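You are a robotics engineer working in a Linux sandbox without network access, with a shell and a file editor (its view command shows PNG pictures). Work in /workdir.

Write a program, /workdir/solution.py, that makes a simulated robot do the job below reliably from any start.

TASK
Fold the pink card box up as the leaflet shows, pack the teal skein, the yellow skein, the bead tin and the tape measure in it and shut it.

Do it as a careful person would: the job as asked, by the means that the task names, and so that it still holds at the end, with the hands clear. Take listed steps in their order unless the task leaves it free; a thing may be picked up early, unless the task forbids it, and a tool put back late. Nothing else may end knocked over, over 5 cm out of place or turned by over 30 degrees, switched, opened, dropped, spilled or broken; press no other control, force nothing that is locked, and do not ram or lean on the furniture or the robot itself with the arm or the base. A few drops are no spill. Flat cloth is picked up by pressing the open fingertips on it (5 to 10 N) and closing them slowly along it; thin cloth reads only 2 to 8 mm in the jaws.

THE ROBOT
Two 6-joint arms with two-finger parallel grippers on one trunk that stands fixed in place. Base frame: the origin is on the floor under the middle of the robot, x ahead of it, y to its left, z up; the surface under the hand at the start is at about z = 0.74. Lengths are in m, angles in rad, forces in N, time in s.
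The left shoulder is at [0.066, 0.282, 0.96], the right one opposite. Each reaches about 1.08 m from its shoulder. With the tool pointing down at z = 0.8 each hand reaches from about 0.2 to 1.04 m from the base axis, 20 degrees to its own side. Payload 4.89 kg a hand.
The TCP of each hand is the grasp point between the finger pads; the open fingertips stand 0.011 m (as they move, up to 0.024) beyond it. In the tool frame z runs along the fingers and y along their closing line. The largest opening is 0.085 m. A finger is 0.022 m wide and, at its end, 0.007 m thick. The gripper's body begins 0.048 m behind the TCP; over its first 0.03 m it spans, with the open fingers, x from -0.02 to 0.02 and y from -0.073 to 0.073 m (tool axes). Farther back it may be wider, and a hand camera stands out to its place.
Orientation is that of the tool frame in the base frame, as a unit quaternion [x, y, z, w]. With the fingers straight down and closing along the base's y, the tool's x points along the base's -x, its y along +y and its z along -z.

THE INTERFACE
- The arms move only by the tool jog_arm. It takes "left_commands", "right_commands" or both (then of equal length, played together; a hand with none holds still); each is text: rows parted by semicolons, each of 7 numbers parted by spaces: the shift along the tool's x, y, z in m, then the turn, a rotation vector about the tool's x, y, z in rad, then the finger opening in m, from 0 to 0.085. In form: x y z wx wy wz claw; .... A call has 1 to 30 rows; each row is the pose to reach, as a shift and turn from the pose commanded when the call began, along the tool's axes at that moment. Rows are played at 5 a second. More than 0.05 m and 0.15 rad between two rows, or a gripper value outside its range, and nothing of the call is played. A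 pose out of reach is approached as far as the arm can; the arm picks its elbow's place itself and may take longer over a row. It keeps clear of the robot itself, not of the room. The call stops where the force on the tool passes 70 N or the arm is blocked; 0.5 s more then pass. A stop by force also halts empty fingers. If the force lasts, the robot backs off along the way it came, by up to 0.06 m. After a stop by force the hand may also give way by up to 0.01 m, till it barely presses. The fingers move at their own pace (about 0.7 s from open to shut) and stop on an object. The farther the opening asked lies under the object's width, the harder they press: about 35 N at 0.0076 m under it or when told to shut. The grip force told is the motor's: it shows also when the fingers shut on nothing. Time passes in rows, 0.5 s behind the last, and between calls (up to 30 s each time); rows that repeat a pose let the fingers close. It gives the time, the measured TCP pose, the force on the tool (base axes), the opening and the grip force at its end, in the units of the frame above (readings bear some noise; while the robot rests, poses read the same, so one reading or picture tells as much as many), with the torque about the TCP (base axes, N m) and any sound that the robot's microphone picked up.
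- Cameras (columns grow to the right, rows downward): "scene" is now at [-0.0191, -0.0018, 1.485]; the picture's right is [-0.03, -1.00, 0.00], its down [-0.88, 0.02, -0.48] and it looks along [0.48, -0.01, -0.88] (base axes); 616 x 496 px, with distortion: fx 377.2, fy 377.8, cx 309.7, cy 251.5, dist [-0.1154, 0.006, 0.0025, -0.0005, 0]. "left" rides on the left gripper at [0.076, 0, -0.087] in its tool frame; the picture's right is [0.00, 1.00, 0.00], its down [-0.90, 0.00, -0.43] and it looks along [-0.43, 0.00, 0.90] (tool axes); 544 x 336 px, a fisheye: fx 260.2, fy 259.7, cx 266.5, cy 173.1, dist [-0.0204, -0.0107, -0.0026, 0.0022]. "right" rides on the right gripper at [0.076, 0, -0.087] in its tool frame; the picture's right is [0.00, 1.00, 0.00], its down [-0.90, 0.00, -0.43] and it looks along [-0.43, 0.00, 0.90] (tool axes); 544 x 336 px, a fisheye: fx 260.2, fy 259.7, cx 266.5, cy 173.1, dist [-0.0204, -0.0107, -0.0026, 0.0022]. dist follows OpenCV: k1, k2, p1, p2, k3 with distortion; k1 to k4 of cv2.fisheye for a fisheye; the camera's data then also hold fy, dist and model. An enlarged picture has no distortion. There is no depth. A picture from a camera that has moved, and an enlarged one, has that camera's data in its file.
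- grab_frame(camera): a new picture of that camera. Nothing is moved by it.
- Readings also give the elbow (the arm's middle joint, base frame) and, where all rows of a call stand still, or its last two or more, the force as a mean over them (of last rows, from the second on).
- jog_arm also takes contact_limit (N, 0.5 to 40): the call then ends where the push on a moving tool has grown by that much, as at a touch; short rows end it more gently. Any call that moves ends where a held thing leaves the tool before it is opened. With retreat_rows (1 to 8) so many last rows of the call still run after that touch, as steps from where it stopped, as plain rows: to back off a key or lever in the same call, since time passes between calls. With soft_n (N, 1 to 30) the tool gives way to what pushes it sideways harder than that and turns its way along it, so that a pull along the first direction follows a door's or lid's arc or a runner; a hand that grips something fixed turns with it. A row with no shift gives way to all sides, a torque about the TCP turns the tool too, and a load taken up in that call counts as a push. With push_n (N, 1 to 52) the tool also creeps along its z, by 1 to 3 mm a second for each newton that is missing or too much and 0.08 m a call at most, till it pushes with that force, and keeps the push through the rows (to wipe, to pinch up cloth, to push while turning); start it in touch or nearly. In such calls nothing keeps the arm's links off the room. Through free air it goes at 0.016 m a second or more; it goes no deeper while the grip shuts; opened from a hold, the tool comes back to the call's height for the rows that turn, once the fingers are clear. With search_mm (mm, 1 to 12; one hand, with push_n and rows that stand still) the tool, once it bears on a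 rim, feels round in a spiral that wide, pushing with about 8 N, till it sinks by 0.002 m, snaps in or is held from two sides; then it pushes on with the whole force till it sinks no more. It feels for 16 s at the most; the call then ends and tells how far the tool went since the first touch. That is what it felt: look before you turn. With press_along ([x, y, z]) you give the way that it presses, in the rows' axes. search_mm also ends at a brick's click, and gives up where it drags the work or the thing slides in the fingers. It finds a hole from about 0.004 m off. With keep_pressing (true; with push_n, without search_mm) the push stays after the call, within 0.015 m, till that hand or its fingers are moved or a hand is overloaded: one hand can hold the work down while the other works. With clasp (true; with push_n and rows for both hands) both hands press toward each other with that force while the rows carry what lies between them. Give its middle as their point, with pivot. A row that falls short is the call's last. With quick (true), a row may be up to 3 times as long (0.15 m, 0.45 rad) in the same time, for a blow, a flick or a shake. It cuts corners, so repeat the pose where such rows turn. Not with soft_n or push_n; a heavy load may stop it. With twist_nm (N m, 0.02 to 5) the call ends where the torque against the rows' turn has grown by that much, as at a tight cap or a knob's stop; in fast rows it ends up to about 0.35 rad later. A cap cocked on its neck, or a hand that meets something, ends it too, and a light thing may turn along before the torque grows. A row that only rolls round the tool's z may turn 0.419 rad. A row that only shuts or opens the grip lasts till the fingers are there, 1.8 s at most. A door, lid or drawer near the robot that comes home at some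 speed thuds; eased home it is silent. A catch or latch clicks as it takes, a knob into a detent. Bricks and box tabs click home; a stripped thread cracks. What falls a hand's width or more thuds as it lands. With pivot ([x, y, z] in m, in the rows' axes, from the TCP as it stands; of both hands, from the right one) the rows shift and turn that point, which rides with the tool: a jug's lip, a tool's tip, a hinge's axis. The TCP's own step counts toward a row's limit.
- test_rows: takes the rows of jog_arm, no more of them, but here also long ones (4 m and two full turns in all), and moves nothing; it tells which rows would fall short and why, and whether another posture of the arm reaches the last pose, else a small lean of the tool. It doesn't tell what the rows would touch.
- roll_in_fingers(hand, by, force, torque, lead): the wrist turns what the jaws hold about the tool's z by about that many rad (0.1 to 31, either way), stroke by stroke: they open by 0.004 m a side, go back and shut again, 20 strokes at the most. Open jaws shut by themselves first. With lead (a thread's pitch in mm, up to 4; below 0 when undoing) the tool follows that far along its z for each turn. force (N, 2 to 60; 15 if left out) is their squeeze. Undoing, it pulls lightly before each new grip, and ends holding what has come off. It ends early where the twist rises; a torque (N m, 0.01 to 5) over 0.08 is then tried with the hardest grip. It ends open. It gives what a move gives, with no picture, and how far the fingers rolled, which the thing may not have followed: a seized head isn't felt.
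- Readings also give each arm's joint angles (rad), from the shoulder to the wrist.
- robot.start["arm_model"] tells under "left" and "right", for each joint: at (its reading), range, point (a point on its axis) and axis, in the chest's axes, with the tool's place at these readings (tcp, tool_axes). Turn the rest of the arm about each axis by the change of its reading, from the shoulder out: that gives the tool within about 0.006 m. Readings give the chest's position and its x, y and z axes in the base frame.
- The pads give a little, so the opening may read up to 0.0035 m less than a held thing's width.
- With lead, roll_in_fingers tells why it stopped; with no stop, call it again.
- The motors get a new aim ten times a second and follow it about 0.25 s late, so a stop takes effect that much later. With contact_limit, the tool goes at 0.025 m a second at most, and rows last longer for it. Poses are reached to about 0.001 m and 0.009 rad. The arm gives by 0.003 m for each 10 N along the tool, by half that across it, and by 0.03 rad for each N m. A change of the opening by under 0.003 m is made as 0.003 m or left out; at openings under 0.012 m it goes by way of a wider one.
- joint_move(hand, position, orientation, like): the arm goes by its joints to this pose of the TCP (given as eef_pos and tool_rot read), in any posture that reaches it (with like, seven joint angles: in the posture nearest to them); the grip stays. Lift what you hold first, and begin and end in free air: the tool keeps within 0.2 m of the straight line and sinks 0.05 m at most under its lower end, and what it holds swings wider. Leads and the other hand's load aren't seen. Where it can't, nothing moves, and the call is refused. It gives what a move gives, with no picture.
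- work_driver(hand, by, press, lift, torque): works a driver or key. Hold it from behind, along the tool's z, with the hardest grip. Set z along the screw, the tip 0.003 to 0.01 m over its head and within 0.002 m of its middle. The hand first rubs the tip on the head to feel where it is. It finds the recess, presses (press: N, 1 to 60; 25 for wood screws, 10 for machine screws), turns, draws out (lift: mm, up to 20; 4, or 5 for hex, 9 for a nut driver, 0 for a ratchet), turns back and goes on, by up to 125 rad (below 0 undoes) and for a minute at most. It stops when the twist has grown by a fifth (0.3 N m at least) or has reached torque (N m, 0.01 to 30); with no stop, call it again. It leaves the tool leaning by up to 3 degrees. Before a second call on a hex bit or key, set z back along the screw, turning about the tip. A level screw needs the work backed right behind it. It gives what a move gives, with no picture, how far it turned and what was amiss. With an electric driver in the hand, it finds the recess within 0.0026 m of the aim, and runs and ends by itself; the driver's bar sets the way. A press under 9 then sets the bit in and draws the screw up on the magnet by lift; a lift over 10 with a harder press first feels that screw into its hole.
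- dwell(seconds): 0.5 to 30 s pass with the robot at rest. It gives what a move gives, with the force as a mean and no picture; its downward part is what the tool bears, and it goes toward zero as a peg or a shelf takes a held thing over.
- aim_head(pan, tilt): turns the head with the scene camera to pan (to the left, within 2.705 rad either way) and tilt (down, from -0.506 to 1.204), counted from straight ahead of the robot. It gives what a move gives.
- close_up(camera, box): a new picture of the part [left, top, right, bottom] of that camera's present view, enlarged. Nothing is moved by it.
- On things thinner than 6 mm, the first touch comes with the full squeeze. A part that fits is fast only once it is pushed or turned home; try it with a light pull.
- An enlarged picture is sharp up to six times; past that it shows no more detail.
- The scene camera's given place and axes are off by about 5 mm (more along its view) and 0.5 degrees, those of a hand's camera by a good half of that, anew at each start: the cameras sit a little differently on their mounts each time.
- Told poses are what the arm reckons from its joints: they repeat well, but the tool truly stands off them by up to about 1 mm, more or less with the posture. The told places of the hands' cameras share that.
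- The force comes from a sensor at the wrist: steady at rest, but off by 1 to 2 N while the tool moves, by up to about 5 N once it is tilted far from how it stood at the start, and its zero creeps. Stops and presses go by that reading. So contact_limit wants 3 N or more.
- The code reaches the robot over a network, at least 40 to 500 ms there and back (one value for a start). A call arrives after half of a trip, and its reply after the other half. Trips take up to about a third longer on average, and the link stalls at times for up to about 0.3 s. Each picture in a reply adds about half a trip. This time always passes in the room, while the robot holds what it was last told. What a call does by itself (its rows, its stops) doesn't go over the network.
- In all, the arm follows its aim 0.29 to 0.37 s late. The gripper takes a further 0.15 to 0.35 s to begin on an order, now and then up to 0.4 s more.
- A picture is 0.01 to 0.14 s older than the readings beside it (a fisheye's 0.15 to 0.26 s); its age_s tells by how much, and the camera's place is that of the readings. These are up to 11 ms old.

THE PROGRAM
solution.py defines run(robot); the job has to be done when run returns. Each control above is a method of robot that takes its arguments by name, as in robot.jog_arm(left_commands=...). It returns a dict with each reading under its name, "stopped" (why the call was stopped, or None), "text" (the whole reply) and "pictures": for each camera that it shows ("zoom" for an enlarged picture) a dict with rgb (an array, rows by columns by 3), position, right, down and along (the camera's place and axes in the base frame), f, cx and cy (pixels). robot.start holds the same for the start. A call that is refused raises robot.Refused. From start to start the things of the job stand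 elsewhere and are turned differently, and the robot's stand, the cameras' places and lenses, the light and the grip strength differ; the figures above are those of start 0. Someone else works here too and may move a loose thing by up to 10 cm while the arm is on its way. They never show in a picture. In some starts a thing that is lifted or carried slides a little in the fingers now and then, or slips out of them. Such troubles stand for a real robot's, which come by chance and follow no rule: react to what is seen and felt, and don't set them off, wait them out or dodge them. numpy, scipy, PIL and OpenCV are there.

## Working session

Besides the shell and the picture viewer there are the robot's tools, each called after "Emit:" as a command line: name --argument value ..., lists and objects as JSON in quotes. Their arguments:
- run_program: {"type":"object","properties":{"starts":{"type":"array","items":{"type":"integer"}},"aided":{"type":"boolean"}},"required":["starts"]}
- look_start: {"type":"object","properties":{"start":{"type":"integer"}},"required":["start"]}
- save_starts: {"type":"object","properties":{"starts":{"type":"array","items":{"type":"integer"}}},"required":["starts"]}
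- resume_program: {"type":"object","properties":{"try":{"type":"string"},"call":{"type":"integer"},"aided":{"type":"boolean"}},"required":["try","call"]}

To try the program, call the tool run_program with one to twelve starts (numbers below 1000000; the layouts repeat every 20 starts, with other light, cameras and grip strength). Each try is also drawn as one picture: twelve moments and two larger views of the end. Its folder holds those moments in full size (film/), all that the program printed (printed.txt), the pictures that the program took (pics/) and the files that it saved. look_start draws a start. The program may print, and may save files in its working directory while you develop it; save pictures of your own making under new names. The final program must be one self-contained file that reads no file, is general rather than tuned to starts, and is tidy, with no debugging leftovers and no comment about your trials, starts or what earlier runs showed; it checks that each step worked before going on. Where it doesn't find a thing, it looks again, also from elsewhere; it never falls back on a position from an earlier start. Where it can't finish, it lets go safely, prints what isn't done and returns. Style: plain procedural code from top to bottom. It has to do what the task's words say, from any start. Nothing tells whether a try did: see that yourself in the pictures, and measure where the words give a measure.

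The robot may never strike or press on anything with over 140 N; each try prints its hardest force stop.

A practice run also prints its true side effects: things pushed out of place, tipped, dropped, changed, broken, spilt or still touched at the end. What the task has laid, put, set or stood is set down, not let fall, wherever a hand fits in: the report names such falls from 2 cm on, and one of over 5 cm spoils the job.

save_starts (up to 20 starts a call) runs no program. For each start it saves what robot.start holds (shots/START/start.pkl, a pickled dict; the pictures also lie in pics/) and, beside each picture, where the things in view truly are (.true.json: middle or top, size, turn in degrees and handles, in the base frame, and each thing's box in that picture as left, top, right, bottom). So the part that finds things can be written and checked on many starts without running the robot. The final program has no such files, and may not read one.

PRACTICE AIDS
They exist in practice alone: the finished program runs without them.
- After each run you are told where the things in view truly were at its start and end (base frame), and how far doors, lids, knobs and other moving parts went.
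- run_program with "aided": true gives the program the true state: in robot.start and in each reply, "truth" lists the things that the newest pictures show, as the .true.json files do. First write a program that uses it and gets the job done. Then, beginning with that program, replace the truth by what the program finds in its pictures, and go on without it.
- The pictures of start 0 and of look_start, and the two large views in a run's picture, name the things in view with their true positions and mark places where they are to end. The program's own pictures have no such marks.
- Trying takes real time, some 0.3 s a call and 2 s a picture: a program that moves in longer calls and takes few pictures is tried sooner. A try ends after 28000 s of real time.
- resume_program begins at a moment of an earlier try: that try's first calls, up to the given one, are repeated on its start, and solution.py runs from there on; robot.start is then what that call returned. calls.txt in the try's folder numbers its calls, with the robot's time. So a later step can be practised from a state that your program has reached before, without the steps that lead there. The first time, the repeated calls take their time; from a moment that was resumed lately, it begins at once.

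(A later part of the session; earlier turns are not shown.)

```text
truly, at the start (base frame, m): pink card box middle [0.706, -0.011, 0.741], turned -79.0 degrees; skein middle [0.733, 0.285, 0.757], turned 102.0 degrees; pink card box inside top [0.708, -0.01, 0.743], turned -79.0 degrees; skein middle [0.654, 0.275, 0.757], turned 93.0 degrees; bead tin middle [0.735, -0.3, 0.756], turned -68.0 degrees; tape measure middle [0.655, -0.323, 0.754], turned -46.0 degrees; notions board middle [0.694, -0.31, 0.743], turned -76.0 degrees; skein board middle [0.694, 0.28, 0.743], turned 97.0 degrees; pink card box left side middle [0.686, 0.093, 0.741], turned to -0.0 degrees (shut 90.0, open 0.0); pink card box left back ear middle [0.77, 0.109, 0.741], turned to 0.0 degrees (shut 90.0, open 0.0); pink card box right front ear middle [0.64, -0.131, 0.741], turned to -0.0 degrees (shut 90.0, open 0.0); pink card box left front ear middle [0.6, 0.077, 0.741], turned to -0.0 degrees (shut 90.0, open 0.0); pink card box right side middle [0.726, -0.114, 0.741], turned to -0.0 degrees (shut 90.0, open 0.0); pink card box left lid wing middle [0.854, 0.114, 0.741], turned to 0.0 degrees (shut 90.0, open 0.0); pink card box right back ear middle [0.809, -0.098, 0.741], turned to 0.0 degrees (shut 90.0, open 0.0); pink card box back wall middle [0.79, 0.005, 0.741], turned to -0.0 degrees (shut 90.0, open 0.0)
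truly, at the end (base frame, m): pink card box middle [0.566, -0.08, 0.741], turned -90.0 degrees; skein middle [0.571, -0.135, 0.754], turned -178.0 degrees; pink card box inside top [0.567, -0.08, 0.743], turned -90.0 degrees; skein middle [0.571, -0.027, 0.754], turned 178.0 degrees; bead tin middle [0.598, -0.08, 0.753], turned -68.0 degrees; tape measure middle [0.547, -0.082, 0.751], turned -46.0 degrees; pink card box right lid wing middle [0.571, -0.156, 0.771], turned to 93.4 degrees (shut 90.0, open 0.0); pink card box right side middle [0.566, -0.161, 0.766], turned to 89.6 degrees (shut 90.0, open 0.0); pink card box right front ear middle [0.507, -0.132, 0.766], turned to 89.6 degrees (shut 90.0, open 0.0); pink card box wall top middle [0.507, -0.08, 0.79], turned to 87.0 degrees (shut 90.0, open 0.0); pink card box lid middle [0.573, -0.08, 0.789], turned to 93.5 degrees (shut 90.0, open 0.0); pink card box lid flap middle [0.516, -0.08, 0.768], turned to 86.2 degrees (shut 90.0, open 0.0); pink card box front wall middle [0.504, -0.08, 0.766], turned to 89.4 degrees (shut 90.0, open 0.0); pink card box inner wall middle [0.511, -0.08, 0.766], turned to 92.1 degrees (shut 90.0, open 0.0); pink card box right back ear middle [0.624, -0.134, 0.766], turned to 89.4 degrees (shut 90.0, open 0.0); skein board middle [0.694, 0.28, 0.743], turned 97.0 degrees
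truly, parts that move: pink card box left side turns from 90 (shut) to 0 (open) degrees: -0 at the start, -0 to 135.1 on the way, 89.6 at the end; pink card box left back ear turns from 90 (shut) to 0 (open) degrees: 0 at the start, -1.6 to 138.1 on the way, 89.4 at the end; pink card box right front ear turns from 90 (shut) to 0 (open) degrees: -0 at the start, -2.6 to 139.9 on the way, 89.6 at the end; pink card box left front ear turns from 90 (shut) to 0 (open) degrees: -0 at the start, -1.6 to 138.8 on the way, 89.6 at the end; pink card box right side turns from 90 (shut) to 0 (open) degrees: -0 at the start, -0 to 135.7 on the way, 89.6 at the end; pink card box left lid wing turns from 90 (shut) to 0 (open) degrees: 0 at the start, 0 to 164.6 on the way, 95.9 at the end; pink card box right back ear turns from 90 (shut) to 0 (open) degrees: 0 at the start, -2.6 to 139 on the way, 89.4 at the end; pink card box back wall turns from 90 (shut) to 0 (open) degrees: -0 at the start, -0.6 to 90.5 on the way, 87.4 at the end

start 86: the program ran to its end; ended at 842 s after 360 calls; force stops 0; side effects: none; picture: runs/055_start86/film.png
truly, at the start (base frame, m): pink card box middle [0.526, 0.064, 0.741], turned -97.0 degrees; skein middle [0.577, 0.389, 0.757], turned -176.0 degrees; pink card box inside top [0.528, 0.064, 0.743], turned -97.0 degrees; skein middle [0.576, 0.309, 0.757], turned 175.0 degrees; bead tin middle [0.589, -0.173, 0.756], turned -42.0 degrees; tape measure middle [0.527, -0.229, 0.754], turned -20.0 degrees; notions board middle [0.557, -0.2, 0.743], turned -50.0 degrees; pink card box right back ear middle [0.598, -0.051, 0.741], turned to 0.0 degrees (shut 90.0, open 0.0); pink card box right lid wing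 middle [0.682, -0.05, 0.741], turned to 0.0 degrees (shut 90.0, open 0.0); pink card box right side middle [0.513, -0.04, 0.741], turned to -0.0 degrees (shut 90.0, open 0.0); skein board middle [0.577, 0.349, 0.743], turned 179.0 degrees; pink card box back wall middle [0.611, 0.054, 0.741], turned to -0.0 degrees (shut 90.0, open 0.0); pink card box right front ear middle [0.426, -0.03, 0.741], turned to -0.0 degrees (shut 90.0, open 0.0); pink card box lid middle [0.691, 0.044, 0.741], turned to -0.0 degrees (shut 90.0, open 0.0); pink card box left back ear middle [0.623, 0.159, 0.741], turned to 0.0 degrees (shut 90.0, open 0.0); pink card box left lid wing middle [0.705, 0.138, 0.741], turned to 0.0 degrees (shut 90.0, open 0.0)
truly, at the end (base frame, m): pink card box middle [0.482, 0.029, 0.741], turned -89.0 degrees; skein middle [0.49, -0.024, 0.754], turned -176.0 degrees; pink card box inside top [0.484, 0.029, 0.743], turned -89.0 degrees; skein middle [0.491, 0.083, 0.754], turned 177.0 degrees; bead tin middle [0.515, 0.03, 0.753], turned -50.0 degrees; tape measure middle [0.464, 0.027, 0.751], turned -45.0 degrees; notions board middle [0.557, -0.2, 0.743], turned -50.0 degrees; skein board middle [0.577, 0.349, 0.743], turned 179.0 degrees; pink card box left lid wing middle [0.486, 0.105, 0.772], turned to 94.3 degrees (shut 90.0, open 0.0); pink card box left side middle [0.481, 0.111, 0.766], turned to 89.4 degrees (shut 90.0, open 0.0); pink card box left front ear middle [0.423, 0.081, 0.766], turned to 89.6 degrees (shut 90.0, open 0.0); pink card box left back ear middle [0.54, 0.085, 0.766], turned to 89.4 degrees (shut 90.0, open 0.0); pink card box lid middle [0.489, 0.029, 0.789], turned to 92.7 degrees (shut 90.0, open 0.0); pink card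 box right lid wing middle [0.487, -0.047, 0.772], turned to 93.7 degrees (shut 90.0, open 0.0); pink card box right side middle [0.483, -0.053, 0.766], turned to 89.4 degrees (shut 90.0, open 0.0); pink card box wall top middle [0.424, 0.029, 0.79], turned to 84.5 degrees (shut 90.0, open 0.0)
truly, parts that move: pink card box right back ear turns from 90 (shut) to 0 (open) degrees: 0 at the start, -2 to 140.5 on the way, 89.4 at the end; pink card box right lid wing turns from 90 (shut) to 0 (open) degrees: 0 at the start, 0 to 160.8 on the way, 93.7 at the end; pink card box right side turns from 90 (shut) to 0 (open) degrees: -0 at the start, -0 to 135.3 on the way, 89.4 at the end; pink card box back wall turns from 90 (shut) to 0 (open) degrees: -0 at the start, -0.3 to 90.5 on the way, 87.4 at the end; pink card box right front ear turns from 90 (shut) to 0 (open) degrees: -0 at the start, -2 to 138.1 on the way, 89.6 at the end; pink card box lid turns from 90 (shut) to 0 (open) degrees: -0 at the start, -0 to 92.9 on the way, 92.7 at the end; pink card box left back ear turns from 90 (shut) to 0 (open) degrees: 0 at the start, -3.4 to 140.3 on the way, 89.4 at the end; pink card box left lid wing turns from 90 (shut) to 0 (open) degrees: 0 at the start, 0 to 161.9 on the way, 94.3 at the end

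start 90: the program ran to its end; ended at 878 s after 371 calls; force stops 0; side effects: none; picture: runs/055_start90/film.png
truly, at the start (base frame, m): pink card box middle [0.696, 0.009, 0.741], turned -83.0 degrees; skein middle [0.803, 0.32, 0.757], turned 126.0 degrees; pink card box inside top [0.698, 0.01, 0.743], turned -83.0 degrees; skein middle [0.734, 0.278, 0.757], turned 117.0 degrees; bead tin middle [0.621, -0.368, 0.756], turned 146.0 degrees; tape measure middle [0.675, -0.305, 0.754], turned 168.0 degrees; notions board middle [0.65, -0.337, 0.743], turned 138.0 degrees; pink card box right side middle [0.709, -0.096, 0.741], turned to -0.0 degrees (shut 90.0, open 0.0); pink card box right front ear middle [0.622, -0.106, 0.741], turned to -0.0 degrees (shut 90.0, open 0.0); pink card box right back ear middle [0.793, -0.085, 0.741], turned to 0.0 degrees (shut 90.0, open 0.0); pink card box right lid wing middle [0.875, -0.064, 0.741], turned to 0.0 degrees (shut 90.0, open 0.0); pink card box front wall middle [0.611, -0.001, 0.741], turned to -0.0 degrees (shut 90.0, open 0.0); pink card box wall top middle [0.584, -0.005, 0.741], turned to -0.0 degrees (shut 90.0, open 0.0); pink card box inner wall middle [0.557, -0.008, 0.741], turned to 0.0 degrees (shut 90.0, open 0.0); pink card box back wall middle [0.781, 0.02, 0.741], turned to -0.0 degrees (shut 90.0, open 0.0)
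truly, at the end (base frame, m): pink card box middle [0.566, -0.092, 0.741], turned -90.0 degrees; pink card box inside top [0.568, -0.092, 0.743], turned -90.0 degrees; tape measure middle [0.543, -0.09, 0.751], turned 138.0 degrees; pink card box right lid wing middle [0.571, -0.168, 0.772], turned to 93.3 degrees (shut 90.0, open 0.0); pink card box right front ear middle [0.508, -0.145, 0.766], turned to 89.6 degrees (shut 90.0, open 0.0); pink card box right side middle [0.567, -0.174, 0.766], turned to 89.5 degrees (shut 90.0, open 0.0); pink card box wall top middle [0.508, -0.092, 0.79], turned to 84.5 degrees (shut 90.0, open 0.0); pink card box lid middle [0.573, -0.092, 0.79], turned to 92.5 degrees (shut 90.0, open 0.0); pink card box lid flap middle [0.516, -0.092, 0.77], turned to 87.0 degrees (shut 90.0, open 0.0); pink card box front wall middle [0.504, -0.092, 0.766], turned to 89.4 degrees (shut 90.0, open 0.0); pink card box inner wall middle [0.512, -0.092, 0.766], turned to 94.6 degrees (shut 90.0, open 0.0); pink card box right back ear middle [0.625, -0.146, 0.766], turned to 89.4 degrees (shut 90.0, open 0.0); notions board middle [0.65, -0.337, 0.743], turned 138.0 degrees; pink card box left front ear middle [0.508, -0.04, 0.766], turned to 89.6 degrees (shut 90.0, open 0.0); pink card box back wall middle [0.629, -0.092, 0.766], turned to 87.4 degrees (shut 90.0, open 0.0); pink card box left lid wing middle [0.57, -0.016, 0.772], turned to 94.5 degrees (shut 90.0, open 0.0)
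truly, parts that move: pink card box right side turns from 90 (shut) to 0 (open) degrees: -0 at the start, -0 to 136 on the way, 89.5 at the end; pink card box right front ear turns from 90 (shut) to 0 (open) degrees: -0 at the start, -3.2 to 139.5 on the way, 89.6 at the end; pink card box right back ear turns from 90 (shut) to 0 (open) degrees: 0 at the start, -3.2 to 138.6 on the way, 89.4 at the end; pink card box right lid wing turns from 90 (shut) to 0 (open) degrees: 0 at the start, 0 to 162.6 on the way, 93.3 at the end; pink card box front wall turns from 90 (shut) to 0 (open) degrees: -0 at the start, -0 to 90.5 on the way, 89.4 at the end; pink card box wall top turns from 90 (shut) to 0 (open) degrees: -0 at the start, -0.1 to 85.9 on the way, 84.5 at the end; pink card box inner wall turns from 90 (shut) to 0 (open) degrees: 0 at the start, 0 to 140.7 on the way, 94.6 at the end; pink card box back wall turns from 90 (shut) to 0 (open) degrees: -0 at the start, -0.6 to 90.5 on the way, 87.4 at the end
```

```bash
cd /workdir && cmp solution.py dev/final_055.py && echo same; wc solution.py; ls runs | tail -15; ls runs/055_start74 runs/055_start74/pics | tail -80
```

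```text
same
 1391  8112 63047 solution.py
054_start66
054_start68
054_start70
055_start72
055_start73
055_start74
055_start75
055_start76
055_start77
055_start78
055_start79
055_start80
055_start82
055_start86
055_start90
314_zoom.json
314_zoom.png
315_zoom.json
315_zoom.png
316_zoom.json
316_zoom.png
329_zoom.json
329_zoom.png
330_zoom.json
330_zoom.png
331_zoom.json
331_zoom.png
334_zoom.json
334_zoom.png
336_zoom.json
336_zoom.png
338_zoom.json
338_zoom.png
343_zoom.json
343_zoom.png
344_zoom.json
344_zoom.png
345_zoom.json
345_zoom.png
352_zoom.json
352_zoom.png
354_zoom.json
354_zoom.png
356_zoom.json
356_zoom.png
358_zoom.json
358_zoom.png
363_zoom.json
363_zoom.png
364_zoom.json
364_zoom.png
365_zoom.json
365_zoom.png
372_zoom.json
372_zoom.png
374_zoom.json
374_zoom.png
376_zoom.json
376_zoom.png
378_zoom.json
378_zoom.png
383_zoom.json
383_zoom.png
384_zoom.json
384_zoom.png
385_zoom.json
385_zoom.png
392_zoom.json
392_zoom.png
394_zoom.json
394_zoom.png
396_zoom.json
396_zoom.png
398_zoom.json
398_zoom.png
403_zoom.json
403_zoom.png
404_zoom.json
404_zoom.png
405_zoom.json
405_zoom.png
412_zoom.json
412_zoom.png
416_zoom.json
416_zoom.png
417_zoom.json
417_zoom.png
418_zoom.json
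418_zoom.png
435_zoom.json
435_zoom.png
436_zoom.json
436_zoom.png
437_zoom.json
437_zoom.png
```

```bash
cd /workdir && for s in 72 73 74 75 76 77 78 79 80 82 86 90; do echo "== $s"; ls runs/055_start$s | tr '\n' ' '; echo; ls runs/055_start$s/pics/*.png | tail -9 | xargs -n1 basename | tr '\n' ' '; echo; cat runs/055_start$s/printed.txt | tail -5; done; tail -45 runs/055_start74/calls.txt | cut -c1-110
```

```text
== 72
calls.txt film film.png pics printed.txt solution.py 
373_zoom.png 374_zoom.png 380_zoom.png 385_zoom.png 386_zoom.png 387_zoom.png 404_zoom.png 405_zoom.png 406_zoom.png 
== 73
calls.txt film film.png pics printed.txt solution.py 
374_zoom.png 375_zoom.png 381_zoom.png 385_zoom.png 386_zoom.png 387_zoom.png 404_zoom.png 405_zoom.png 406_zoom.png 
== 74
calls.txt film film.png pics printed.txt solution.py 
404_zoom.png 405_zoom.png 412_zoom.png 416_zoom.png 417_zoom.png 418_zoom.png 435_zoom.png 436_zoom.png 437_zoom.png 
While locking the front wall: the tabs did not click into their slots
== 75
calls.txt film film.png pics printed.txt solution.py 
417_zoom.png 418_zoom.png 424_zoom.png 428_zoom.png 429_zoom.png 430_zoom.png 447_zoom.png 448_zoom.png 449_zoom.png 
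== 76
calls.txt film film.png pics printed.txt solution.py 
397_zoom.png 398_zoom.png 405_zoom.png 409_zoom.png 410_zoom.png 411_zoom.png 428_zoom.png 429_zoom.png 430_zoom.png 
== 77
calls.txt film film.png pics printed.txt solution.py 
404_zoom.png 405_zoom.png 411_zoom.png 416_zoom.png 417_zoom.png 418_zoom.png 435_zoom.png 436_zoom.png 437_zoom.png 
== 78
calls.txt film film.png pics printed.txt solution.py 
385_zoom.png 386_zoom.png 393_zoom.png 397_zoom.png 398_zoom.png 399_zoom.png 416_zoom.png 417_zoom.png 418_zoom.png 
== 79
calls.txt film film.png pics printed.txt solution.py 
404_zoom.png 405_zoom.png 411_zoom.png 415_zoom.png 416_zoom.png 417_zoom.png 434_zoom.png 435_zoom.png 436_zoom.png 
== 80
calls.txt film film.png pics printed.txt solution.py 
397_zoom.png 398_zoom.png 405_zoom.png 409_zoom.png 410_zoom.png 411_zoom.png 428_zoom.png 429_zoom.png 430_zoom.png 
== 82
calls.txt film film.png pics printed.txt solution.py 
399_zoom.png 400_zoom.png 406_zoom.png 411_zoom.png 412_zoom.png 413_zoom.png 430_zoom.png 431_zoom.png 432_zoom.png 
== 86
calls.txt film film.png pics printed.txt solution.py 
375_zoom.png 376_zoom.png 382_zoom.png 386_zoom.png 387_zoom.png 388_zoom.png 405_zoom.png 406_zoom.png 407_zoom.png 
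== 90
calls.txt film film.png pics printed.txt solution.py 
387_zoom.png 388_zoom.png 394_zoom.png 398_zoom.png 399_zoom.png 400_zoom.png 417_zoom.png 418_zoom.png 419_zoom.png 
347 796.8 s close_up
348 800.5 s jog_arm
349 800.6 s close_up
350 804.3 s jog_arm
351 804.4 s close_up
352 807.9 s jog_arm
353 810.9 s jog_arm
354 812.0 s jog_arm
355 815.4 s jog_arm
356 815.5 s close_up
357 815.7 s close_up
358 816.4 s close_up
359 817.4 s jog_arm
360 820.8 s jog_arm
361 826.0 s jog_arm
362 828.2 s jog_arm
363 830.7 s jog_arm
364 830.8 s close_up
365 834.3 s jog_arm
366 841.0 s jog_arm
367 842.2 s jog_arm
368 842.3 s close_up
369 842.5 s close_up
370 842.7 s close_up
371 848.7 s jog_arm
372 850.1 s jog_arm
373 851.1 s jog_arm
374 857.0 s jog_arm
375 860.4 s jog_arm
376 862.4 s jog_arm
377 863.9 s jog_arm
378 865.5 s jog_arm
379 869.7 s jog_arm
380 872.0 s jog_arm
381 874.0 s jog_arm
382 878.6 s dwell
383 880.7 s jog_arm
384 882.5 s jog_arm
385 887.1 s dwell
386 887.2 s close_up
387 887.4 s close_up
388 887.6 s close_up
389 893.6 s jog_arm
390 900.3 s jog_arm
391 901.7 s jog_arm
```

```bash
cd /workdir && sed -n 1,480p solution.py
```

```text
"""Fold the pink card box as its leaflet shows, pack the kit into it and shut it.

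Lengths are in mm, angles in degrees and forces in N. The box frame has its origin on
the table under the middle of the base, Y toward the lid, X to the right as seen from
the front wall and Z up. A panel's angle is 0 when flat and 90 when folded square.
"""
import itertools
import re

import cv2
import numpy as np
from scipy import ndimage, sparse
from scipy.sparse.csgraph import dijkstra
from scipy.spatial.transform import Rotation

HANDS = ("left", "right")
SIGN = {"left": -1, "right": 1}
SIDE = {-1: "left", 1: "right"}
UP = np.array([0.0, 0.0, 1.0])

S = {}      # the robot, its last readings, the hands' aims and the map of the table
FIT = {}    # all that is fitted to pictures: the box's pose and angles, the cameras' errors


class Failed(Exception):
    """A step went wrong."""


def unit(vector):
    return np.asarray(vector, float) / np.linalg.norm(vector)


def heading(azimuth):
    return np.array([np.cos(np.radians(azimuth)), np.sin(np.radians(azimuth)), 0.0])


def turned(axis, angle):
    return Rotation.from_rotvec(np.asarray(axis) * np.radians(angle)).as_matrix()


def wrapped(angle):
    return (angle + 180) % 360 - 180


def rectangle(x0, x1, y0, y1):
    return [(x0, y0), (x1, y0), (x1, y1), (x0, y1)]


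# ---------------------------------------------------------------- the box

def panel_table():
    """name: (parent, point on the crease, azimuth away from it, outline on the flat blank).

    The first edge of each outline is the panel's crease.
    """
    panels = {
        "base": (None, (0, 0), 0, rectangle(-81.5, 81.5, -61.5, 61.5)),
        "front": ("base", (0, -61.5), 270, rectangle(-83, 83, -61.5, -109.4)),
        "top": ("front", (0, -109.4), 270, rectangle(-79, 79, -109.4, -116.7)),
        "inner": ("top", (0, -116.7), 270, [(-79, -116.7), (79, -116.7), (76, -162.5), (-76, -162.5)]),
        "back": ("base", (0, 61.5), 90, rectangle(-81.5, 81.5, 61.5, 109.3)),
        "lid": ("back", (0, 109.3), 90, rectangle(-78, 78, 109.3, 222.4)),
        "flap": ("lid", (0, 222.4), 90, [(-72, 222.4), (72, 222.4), (61, 262.5), (-61, 262.5)]),
    }
    for hand, s in SIGN.items():
        half = {
            " side": ("base", (81.5, 0), 90 - 90 * s, [(81.5, -59), (81.5, 59), (130, 59), (130, -59)]),
            " front ear": (hand + " side", (0, -58), 270,
                           [(84, -58), (128.5, -58), (128.5, -98), (118.5, -118), (84, -118)]),
            " back ear": (hand + " side", (0, 58), 90,
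                          [(84, 58), (128.5, 58), (128.5, 94), (118.5, 114), (84, 114)]),
            " wing": ("lid", (77, 0), 90 - 90 * s,
                      [(77, 116), (77, 215.5), (117.3, 201), (117.3, 160), (108.5, 142), (97, 127.5)]),
            " tab": ("inner", (0, -162.5), 270, rectangle(28, 61.5, -162.5, -165.5)),
        }
        for name, (parent, (x, y), azimuth, outline) in half.items():
            panels[hand + name] = (parent, (s * x, y), azimuth, [(s * a, b) for a, b in outline])
    return panels


PANELS = panel_table()
HALF_CARD = 1.5


def box_frame(fit=FIT):
    return np.array([fit["x"], fit["y"], fit["z"]]), turned(UP, fit["yaw"])


def in_world(point):
    origin, axes = box_frame()
    return origin + axes @ point


def panel_frames(fit):
    """Where each panel's middle plane is: name -> (origin, axes) of its flat coordinates."""
    origin, axes = box_frame(fit)
    frames = {None: (origin + UP * HALF_CARD, axes)}
    for name, (parent, crease, azimuth, _) in PANELS.items():
        origin, axes = frames[parent]
        fold = turned(heading(azimuth - 90), fit[name])
        crease = np.array([*crease, 0.0])
        frames[name] = (origin + axes @ (crease - fold @ crease), axes @ fold)
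    return frames


def box_faces(fit):
    """The card's surfaces as (corners, outward normal, is pink); cut edges are not pink."""
    frames, faces = panel_frames(fit), []
    for name, (parent, _, _, outline) in PANELS.items():
        origin, axes = frames[name]
        corners = origin + np.array(outline, float) @ axes[:, :2].T
        for normal, before in ((side * axes[:, 2], side * frames[parent][1][:, 2]) for side in (1, -1)):
            faces.append((corners + HALF_CARD * normal, normal, True))
            if parent:
                crease = np.vstack([corners[:2] + HALF_CARD * normal, corners[1::-1] + HALF_CARD * before])
                faces.append((crease, normal + before, True))
        if name.endswith((" ear", " side", " wing")):
            edge = corners[1:3] if name.endswith(" ear") else corners[2:4]
            lift = HALF_CARD * axes[:, 2]
            faces.append((np.vstack([edge + lift, edge[::-1] - lift]), edge.mean(0) - corners.mean(0), False))
    return faces


# ---------------------------------------------------------------- moving the hands
# A pose is (TCP position, tool axes as columns, finger opening) in the robot's frame.

STIFFNESS = 2.6     # N per mm that a fingertip gives
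WRIST_RANGE = 168   # how far the last joint may turn either way
NEAREST = 285       # how near the wrist comes to the arm's foot, with the fingers pointing down
FARTHEST = 895      # and how far from it
HAND_POINTS = np.array([(0, 0, 0), (0, 45, -65), (0, -45, -65), (76, 0, -100), (-35, 0, -105),
                        (0, 0, -130), (0, 0, -185), (0, 0, -240)])


def call(name, **arguments):
    reply = getattr(S["robot"], name)(**arguments)
    if "left_eef_pos" in reply:
        S["reading"] = reply
    S["clicks"] += sum(line.count("click") for line in reply["text"].splitlines() if "heard" in line)
    return reply


def measured(hand):
    reading = S["reading"]
    return (1000 * np.array(reading[hand + "_eef_pos"]),
            Rotation.from_quat(reading[hand + "_tool_rot"]).as_matrix(),
            float(np.clip(1000 * reading[hand + "_width"], 0, 85)))


def force(hand):
    """The force on the hand, in the box frame."""
    return box_frame()[1].T @ (S["reading"][hand + "_ft_force"] - S["tare"][hand])


def tip_depth(opening):
    """How far the fingertips stand beyond the TCP."""
    return np.sqrt(57.5 ** 2 - (opening / 2 - 5.7) ** 2) - 33


def tip_of(pose):
    return pose[0] + pose[1][:, 2] * tip_depth(pose[2])


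def tool_axes(fingers, camera):
    z = unit(fingers)
    x = unit(camera - z * np.dot(camera, z))
    return np.column_stack([x, np.cross(z, x), z])


def leaning(angle, azimuth):
    """Where the fingers point when the hand leans from the vertical toward the azimuth."""
    return -heading(azimuth) * np.sin(np.radians(angle)) - UP * np.cos(np.radians(angle))


def world_pose(tip, fingers, camera, opening=0.0):
    """The pose with the fingertips' middle at tip and the camera on the given side."""
    axes = tool_axes(fingers, camera)
    return tip - axes[:, 2] * tip_depth(opening), axes, opening


def box_pose(tip, fingers, camera, opening=0.0):
    """The same, given in the box frame."""
    axes = box_frame()[1]
    return world_pose(in_world(tip), axes @ fingers, axes @ camera, opening)


def panel_pose(fit, panel, tip, fingers, camera, opening):
    """The same, given on the flat blank and folded along with the panel."""
    origin, axes = panel_frames(fit)[panel]
    return world_pose(origin + axes @ tip, axes @ fingers, axes @ camera, opening)


def edge_pose(point, azimuth, lean, opening=0.0, spin=0):
    """Leaning toward the azimuth, the fingertips' inner edge at the point, the camera spun away from outside."""
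    outward = heading(azimuth) * np.cos(np.radians(lean)) - UP * np.sin(np.radians(lean))
    return box_pose(point + 11 * outward, leaning(lean, azimuth), heading(azimuth + spin), opening)


def shifted(pose, offset):
    """The pose moved by an offset in the box frame."""
    return pose[0] + box_frame()[1] @ offset, pose[1], pose[2]


def opened(pose, opening):
    return pose[0], pose[1], opening


def raised(pose, height):
    """The pose with its fingertips at least so high over the table."""
    return shifted(pose, UP * max(0, FIT["z"] + height - tip_of(pose)[2]))


def arm_foot(hand):
    return np.array([60.0, -420.0 * SIGN[hand]])


def wrist_of(position, fingers):
    return (position - 242 * fingers)[:2]


def reach_of(hand, pose):
    return np.linalg.norm(wrist_of(pose[0], pose[1][:, 2]) - arm_foot(hand))


def wrist_middle(hand, position, fingers):
    """The tool's axes when the last joint is in the middle of its range."""
    x, y = wrist_of(position, fingers) - arm_foot(hand)
    azimuth = np.degrees(np.arctan2(y, x) - SIGN[hand] * np.arcsin(min(1, 134 / np.hypot(x, y))))
    return tool_axes(fingers, np.cross(heading(azimuth + 90), fingers))


def wrist_angle(hand, pose):
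    x = wrist_middle(hand, pose[0], pose[1][:, 2]).T @ pose[1][:, 0]
    return np.degrees(np.arctan2(x[1], x[0]))


def route(hand, goal, swerve):
    """Poses from the hand's aim to the goal that swerve to its own side and keep the last joint off its stops."""
    start, poses = S["aim"][hand], []
    first, last = wrist_angle(hand, start), wrist_angle(hand, goal)
    for share in np.linspace(0, 1, 11):
        position = start[0] + share * (goal[0] - start[0]) - heading(90) * SIGN[hand] * swerve * np.sin(np.pi * share)
        fingers = unit(start[1][:, 2] + share * (goal[1][:, 2] - start[1][:, 2]))
        axes = wrist_middle(hand, position, fingers) @ turned(UP, first + share * (last - first))
        poses.append((position, axes, start[2] + min(1, 2 * share) * (goal[2] - start[2])))
    return poses


def hand_gap(poses):
    left, right = (position + HAND_POINTS @ axes.T for position, axes, _ in poses)
    return np.linalg.norm(left[:, None] - right, axis=2).min()


def in_steps(paths, step, turn):
    """Equally long lists of poses for the hands, no more than step and turn apart."""
    rows, last = {hand: [] for hand in paths}, {hand: S["aim"][hand] for hand in paths}
    for i in range(max(map(len, paths.values()))):
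        goals = {hand: path[min(i, len(path) - 1)] for hand, path in paths.items()}
        turns = {hand: Rotation.from_matrix(last[hand][1].T @ goals[hand][1]).as_rotvec(degrees=True)
                 for hand in paths}
        count = max(max(np.linalg.norm(goals[hand][0] - last[hand][0]) / step,
                        np.linalg.norm(turns[hand]) / turn, 1) for hand in paths)
        for share in np.linspace(0, 1, int(np.ceil(count)) + 1)[1:]:
            for hand in paths:
                (position, axes, opening), goal = last[hand], goals[hand]
                rows[hand].append((position + share * (goal[0] - position), axes @ turned(turns[hand], share),
                                   opening + share * (goal[2] - opening)))
        last = goals
    return rows


def row_text(hand, poses):
    origin, axes, _ = S["aim"][hand]
    rows = [(*axes.T @ (position - origin) / 1000, *Rotation.from_matrix(axes.T @ turn).as_rotvec(),
             np.clip(opening, 0, 85) / 1000) for position, turn, opening in poses]
    return "; ".join(" ".join(f"{value:.5f}" for value in row) for row in rows)


def take_stock(hands):
    """Count further moves from where these hands really are."""
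    for hand in hands:
        S["aim"][hand] = opened(measured(hand), S["aim"][hand][2])


def move(paths, step=30, turn=7.5, carrying=False, **options):
    """Lead the hands together through their lists of poses; True if a touch ended it early."""
    for _ in range(20):
        rows, aims = in_steps(paths, step, turn), dict(S["aim"])
        stopped = call("jog_arm", **{hand + "_commands": row_text(hand, poses[:30]) for hand, poses in rows.items()},
                       **options)["stopped"]
        if not stopped:
            S["aim"].update({hand: poses[:30][-1] for hand, poses in rows.items()})
            paths = {hand: poses[30:] for hand, poses in rows.items() if poses[30:]}
            if not paths:
                return False
            continue
        done = int(re.match(r"\D*(\d*)", stopped).group(1) or 1)
        S["aim"].update({hand: poses[:done][-1] for hand, poses in rows.items()})
        take_stock(HANDS)
        if "left the tool" not in stopped and "contact_limit" in options:
            return True
        if "left the tool" not in stopped or carrying:
            raise Failed(stopped)
        # The fingertips merely came off the card. Go on, and give the other hand its aim back.
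        paths = {hand: rows[hand][done:] or rows[hand][-1:] if hand in rows else [aims[hand]] for hand in HANDS}
    raise Failed("the arm keeps stopping")


def wait(seconds):
    stopped = call("dwell", seconds=seconds)["stopped"]
    if stopped:
        take_stock(HANDS)
        raise Failed(stopped)


def check_arrival(goals):
    take_stock(goals)
    for hand, goal in goals.items():
        if np.linalg.norm(S["aim"][hand][0] - goal[0]) > 8:
            raise Failed(f"the {hand} hand did not reach its place")


def travel(goals, height, carrying=False):
    """Take the hands up to the height, across and down to their goals."""
    lifts = {hand: [raised(S["aim"][hand], height)] for hand in goals}
    if any(lift[0][0][2] > S["aim"][hand][0][2] + 2 for hand, lift in lifts.items()):
        move(lifts, carrying=carrying)
    for swerve in range(0, 161, 40):
        routes = {hand: route(hand, raised(goal, height), swerve) for hand, goal in goals.items()}
        gaps = [hand_gap(poses) for poses in zip(*(routes.get(hand, [S["aim"][hand]] * 11) for hand in HANDS))]
        if min(gaps) >= min(95, gaps[0] - 2, gaps[-1] - 2):
            break
    wide = any(abs(wrist_angle(hand, goal) - wrist_angle(hand, S["aim"][hand])) > 140 for hand, goal in goals.items())
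    if wide:
        move({hand: poses[1:6] for hand, poses in routes.items()}, step=40, carrying=carrying)
    rest = {hand: routes[hand][6 if wide else 1:] + [goal] * 3 for hand, goal in goals.items()}
    move(rest, step=40, carrying=carrying)
    check_arrival(goals)


def hover():
    """A height at which the fingertips pass over the box."""
    return max(70, box_corners()[:, 2].max() - FIT["z"] + 25)


def rise(*hands):
    move({hand: [raised(S["aim"][hand], hover())] for hand in hands}, step=20)


def park(*hands):
    """Take the hands high up to their own sides, out of the head camera's view of the work."""
    travel({hand: world_pose(np.array([470, -290 * SIGN[hand], FIT["z"] + 320]), -UP, heading(180), 50)
            for hand in hands}, hover())

# ---------------------------------------------------------------- seeing
# A view is an undistorted picture with its camera's data and its colours sorted out.

CELL = 5                                    # of the map of the table
MAP_X = np.arange(50, 1200, CELL)
MAP_Y = np.arange(-650, 651, CELL)
POSE = ["x", "y", "yaw"]
CAMERA_ERRORS = {(camera, number): doubt * (1 if number < 3 else 0.1)       # three shifts, three turns
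                 for camera, doubt in (("scene", 5), ("left", 3), ("right", 3)) for number in range(6)}


def colours(rgb):
    """Two hues that hardly change with the light: green to magenta, and blue to red."""
    red, green, blue = np.log(cv2.GaussianBlur(rgb.astype("f4"), (0, 0), 0.8) + 4).transpose(2, 0, 1)
    return (red + blue) / 2 - green, (red - blue) / 2


def disc(radius):
    return cv2.getStructuringElement(cv2.MORPH_ELLIPSE, (2 * int(round(radius)) + 1,) * 2)


def sort_colours(view, target):
    """Mark card and table; whatever else is more than a thin line counts as unknown."""
    view["scale"] = view["f"] / np.linalg.norm(target - view["position"])
    magenta, warm = colours(view["rgb"])
    bright = cv2.GaussianBlur(view["rgb"], (0, 0), 0.8).max(2)
    usual = (warm > -0.08) & (warm < 0.33)
    green = usual & (magenta + warm / 4 < -0.055) & (magenta > -0.25) & (bright < 245)
    pink = np.clip((magenta - 0.04) / 0.06, 0, 1) * usual
    view["green"], view["card"] = green, largest_patch(pink > 0.5)
    # The hands and arms reflect the colours round them, but dimmer and paler.
    level, tint = (np.median(image[green]) if green.any() else 0 for image in (bright, magenta))
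    view["table"] = green & (bright > 0.5 * level) & (magenta < 0.72 * tint)
    view["pink"] = (pink * (bright > 0.45 * level)).astype("f4")
    other = ((view["pink"] < 0.5) & ~view["table"]).astype("u1")
    other = cv2.morphologyEx(other, cv2.MORPH_OPEN, disc(max(2, 3 * view["scale"])))
    view["known"] = 1 - cv2.dilate(other, disc(3)).astype("f4")
    return view


def camera_axes(picture):
    return np.column_stack([picture[axis] for axis in ("right", "down", "along")])


def take_view(camera, box, target):
    picture = call("close_up", camera=camera, box=[int(edge) for edge in box])["pictures"]["zoom"]
    view = {"camera": camera, "rgb": picture["rgb"], "f": picture["f"], "centre": (picture["cx"], picture["cy"]),
            "position": 1000 * np.array(picture["position"]), "axes": camera_axes(picture),
            "mount": np.eye(3) if camera == "scene" else measured(camera)[1]}
    return sort_colours(view, target)


def scene_view(points=None):
    """The head camera's picture of these points, or all that it sees."""
    picture = S["cameras"]["scene"]
    size = np.array(picture["rgb"].shape[1::-1])
    if points is None:
        return take_view("scene", [0, 0, *size], np.array([550, 0, FIT["z"]]))
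    lens = np.array([[picture["f"], 0, picture["cx"]], [0, picture["f"], picture["cy"]], [0, 0, 1]])
    rays = (points / 1000 - picture["position"]) @ camera_axes(picture)
    pixels = cv2.projectPoints(rays, np.zeros(3), np.zeros(3), lens, np.array(picture["dist"]))[0][:, 0]
    low, high = np.clip(pixels.min(0) - 12, 0, size - 40), np.clip(pixels.max(0) + 12, 40, size)
    return take_view("scene", [*low, *high], points.mean(0))


def hand_view(hand, target):
    height, width = S["cameras"][hand]["rgb"].shape[:2]
    return take_view(hand, [0.12 * width, 0, 0.86 * width, height], target)


def camera_place(view, fit):
    """The camera's position and axes, corrected by the errors of its mount."""
    error, mount = np.array([fit[view["camera"], i] for i in range(6)]), view["mount"]
    return view["position"] + mount @ error[:3], turned(mount @ error[3:], 1) @ view["axes"]


def project(view, points, fit=FIT):
    position, axes = camera_place(view, fit)
    rays = (points - position) @ axes
    return view["f"] * rays[..., :2] / np.maximum(rays[..., 2:], 10) + view["centre"]


def from_above(view, image, xs, ys, height):
    """The image as it lies on a level plane: rows along the robot's x, columns along its y."""
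    points = np.stack(np.broadcast_arrays(xs[:, None], ys[None], FIT["z"] + height), -1)
    return cv2.remap(image.astype("f4"), project(view, points).astype("f4"), None, cv2.INTER_LINEAR)


def drawn(view, fit):
    """How pink the view would be with the box as in fit."""
    position, axes = camera_place(view, fit)
    height, width = view["pink"].shape
    image = np.zeros((2 * height, 2 * width), "u1")
    for corners, normal, pink in sorted(box_faces(fit), key=lambda face: face[0][:, 2].mean()):
        if normal @ (position - corners[0]) > 0:
            rays = (corners - position) @ axes
            pixels = view["f"] * rays[:, :2] / np.maximum(rays[:, 2:], 10) + view["centre"]
            cv2.fillConvexPoly(image, np.round(32 * pixels + 8).astype("i4"), 255 * pink, cv2.LINE_8, 4)
    return cv2.resize(image, (width, height), interpolation=cv2.INTER_AREA).astype("f4") / 255


def softened(view, image, blur):
    """The known part of the image, blurred by so many mm and thinned out."""
    size = max(1.0, blur * view["scale"])
    every = int(size)
    return cv2.GaussianBlur(image * view["known"], (0, 0), size)[::every, ::every].ravel() * every


def slope(view, key, blur):
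    """How the softened drawing changes with one entry of FIT."""
    camera, number = key if isinstance(key, tuple) else (view["camera"], 0)
    if camera != view["camera"]:
        return 0 * softened(view, view["pink"], blur)
    step = blur * (0.06 if number > 2 and camera == "scene" else 0.2 if number > 2 or key == "yaw" else 0.5)
    before, after = (drawn(view, {**FIT, key: FIT[key] + way * step}) for way in (-1, 1))
    return softened(view, after - before, blur) / (2 * step)


def refine(views, keys, blurs=(6, 3, 1.2), doubts=None):
    """Adjust these entries of FIT till the drawn box matches the views, from coarse to fine.

    doubts says for some keys how far they can be off their present values.
    """
    prior = np.array([FIT[key] for key in keys])
    weight = 10 * np.array([(doubts or {}).get(key, 300.0) for key in keys]) ** -2
    for blur in blurs:
```

```bash
cd /workdir && cat > /tmp/sheet.py <<'E'
import glob,cv2,numpy as np,os
starts=[72,73,74,75,76,77,78,79,80,82,86,90]
def tile(p,label):
    im=cv2.imread(p); h,w=im.shape[:2]; s=min(400/w,400/h); im=cv2.resize(im,None,fx=s,fy=s,interpolation=cv2.INTER_AREA)
    t=np.zeros((400,400,3),'u1'); t[:im.shape[0],:im.shape[1]]=im[:400,:400]
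    cv2.putText(t,label,(5,22),0,0.7,(255,255,255),2); return t
for name,idx in (("pre",-10),("end",-3)):
    ts=[]
    for s in starts:
        ps=sorted(glob.glob(f'runs/055_start{s}/pics/*.png'))
        ts.append(tile(ps[idx],f"{s} {os.path.basename(ps[idx])[:3]}"))
    cv2.imwrite(f'/tmp/sheet_{name}.png',np.vstack([np.hstack(ts[i:i+4]) for i in (0,4,8)]))
E
python3 /tmp/sheet.py
```

```text
(no output)
```

View /tmp/sheet_pre.png

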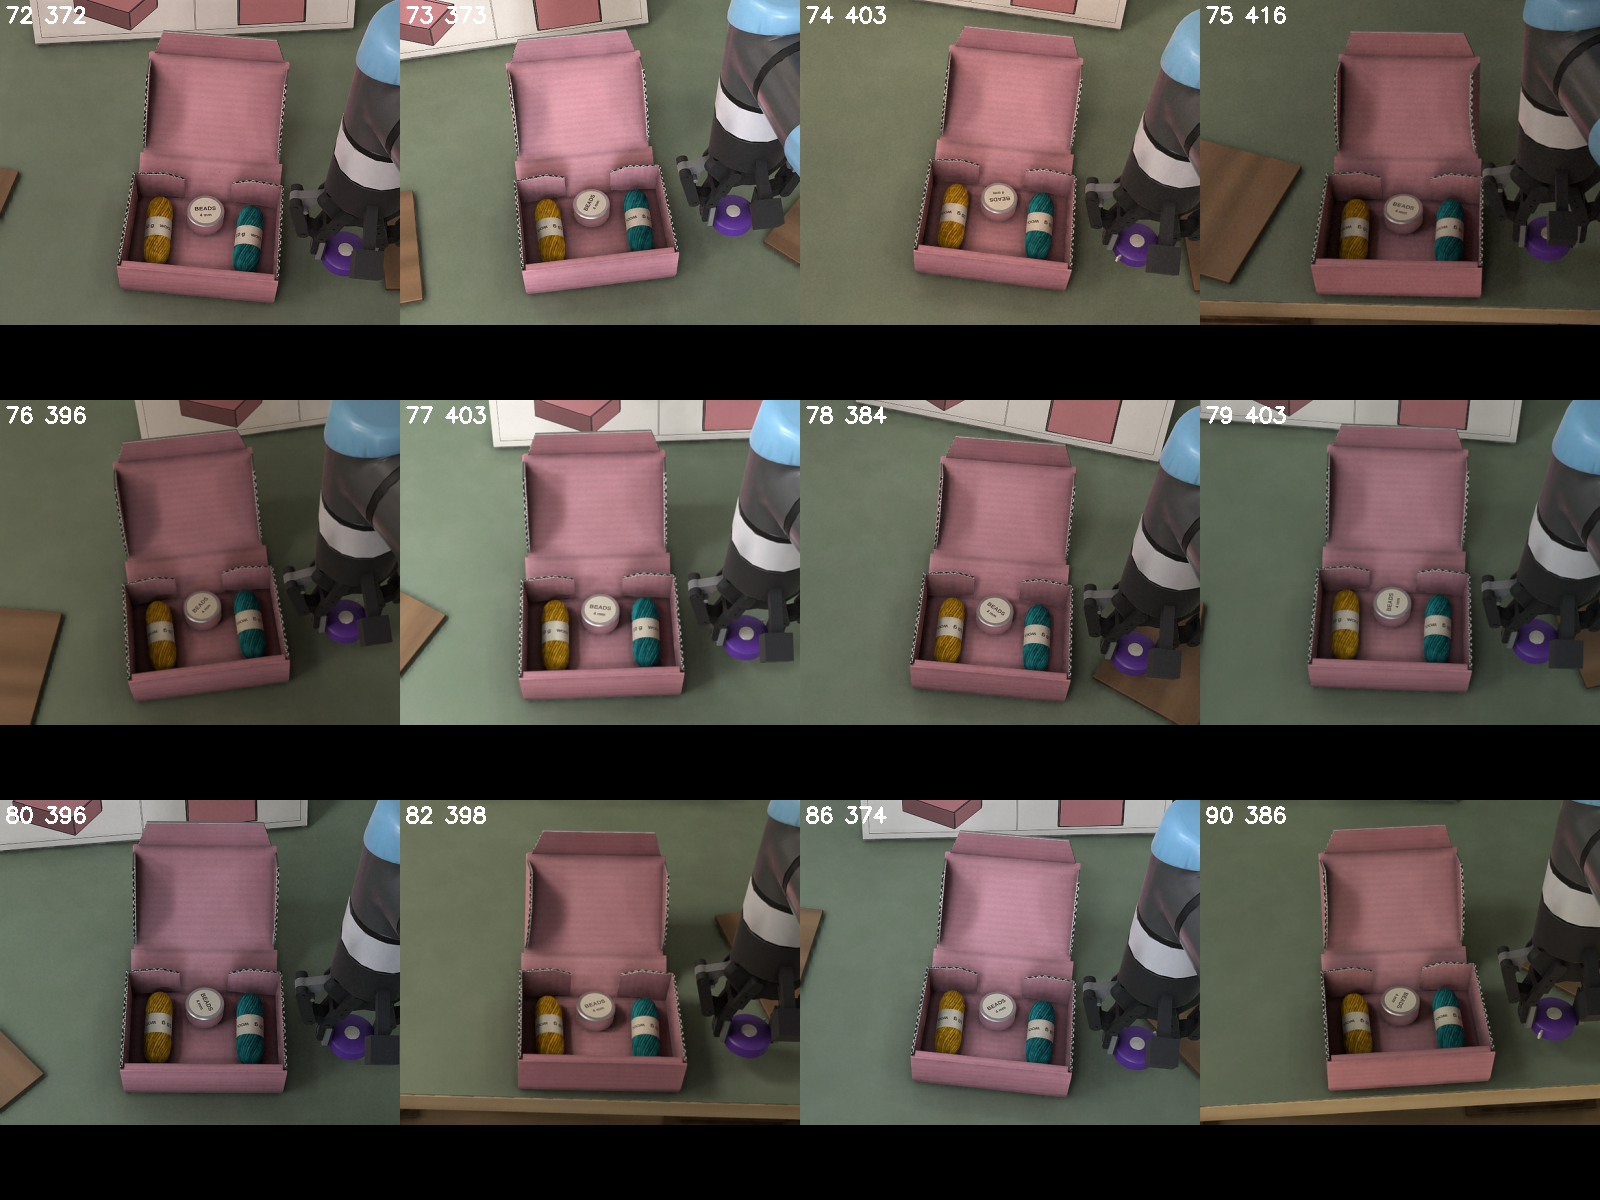

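View /tmp/sheet_end.png

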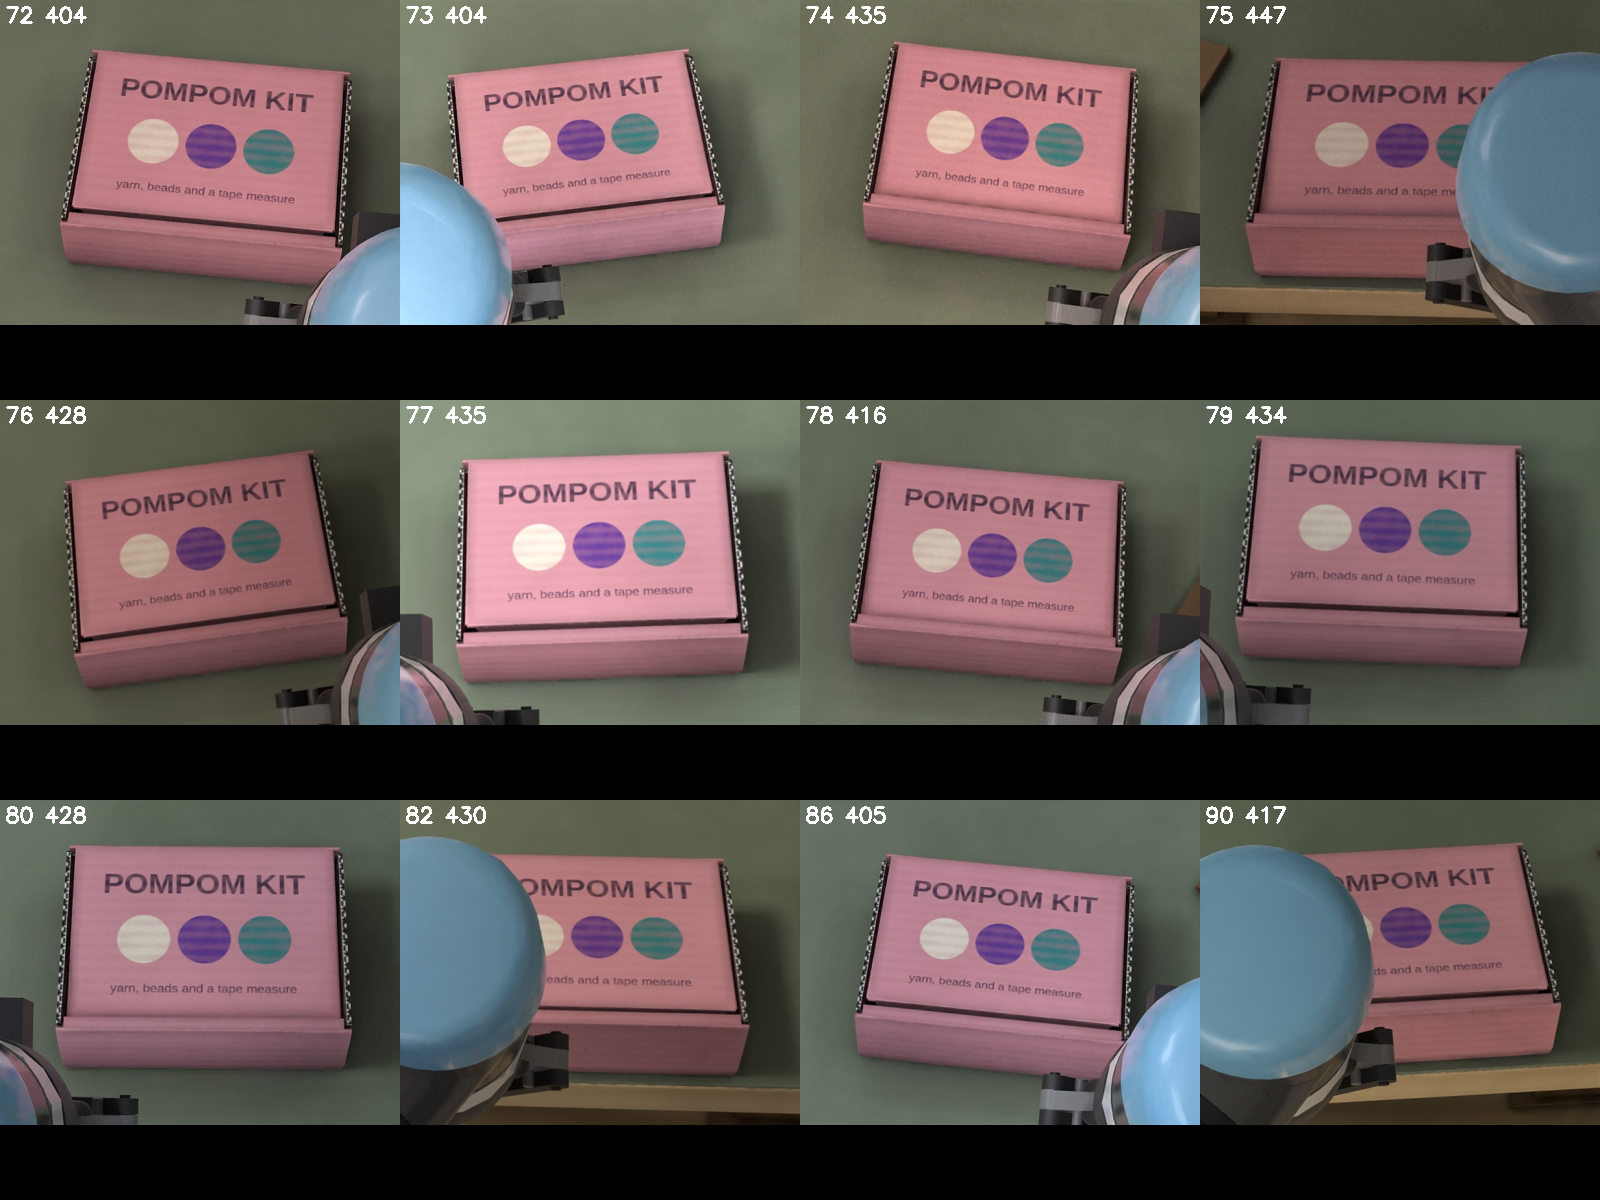

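```bash
cd /workdir && sed -i 's/(("pre",-10),("end",-3))/(("in",-7),("in2",-6))/' /tmp/sheet.py && python3 /tmp/sheet.py
```

```text
(no output)
```

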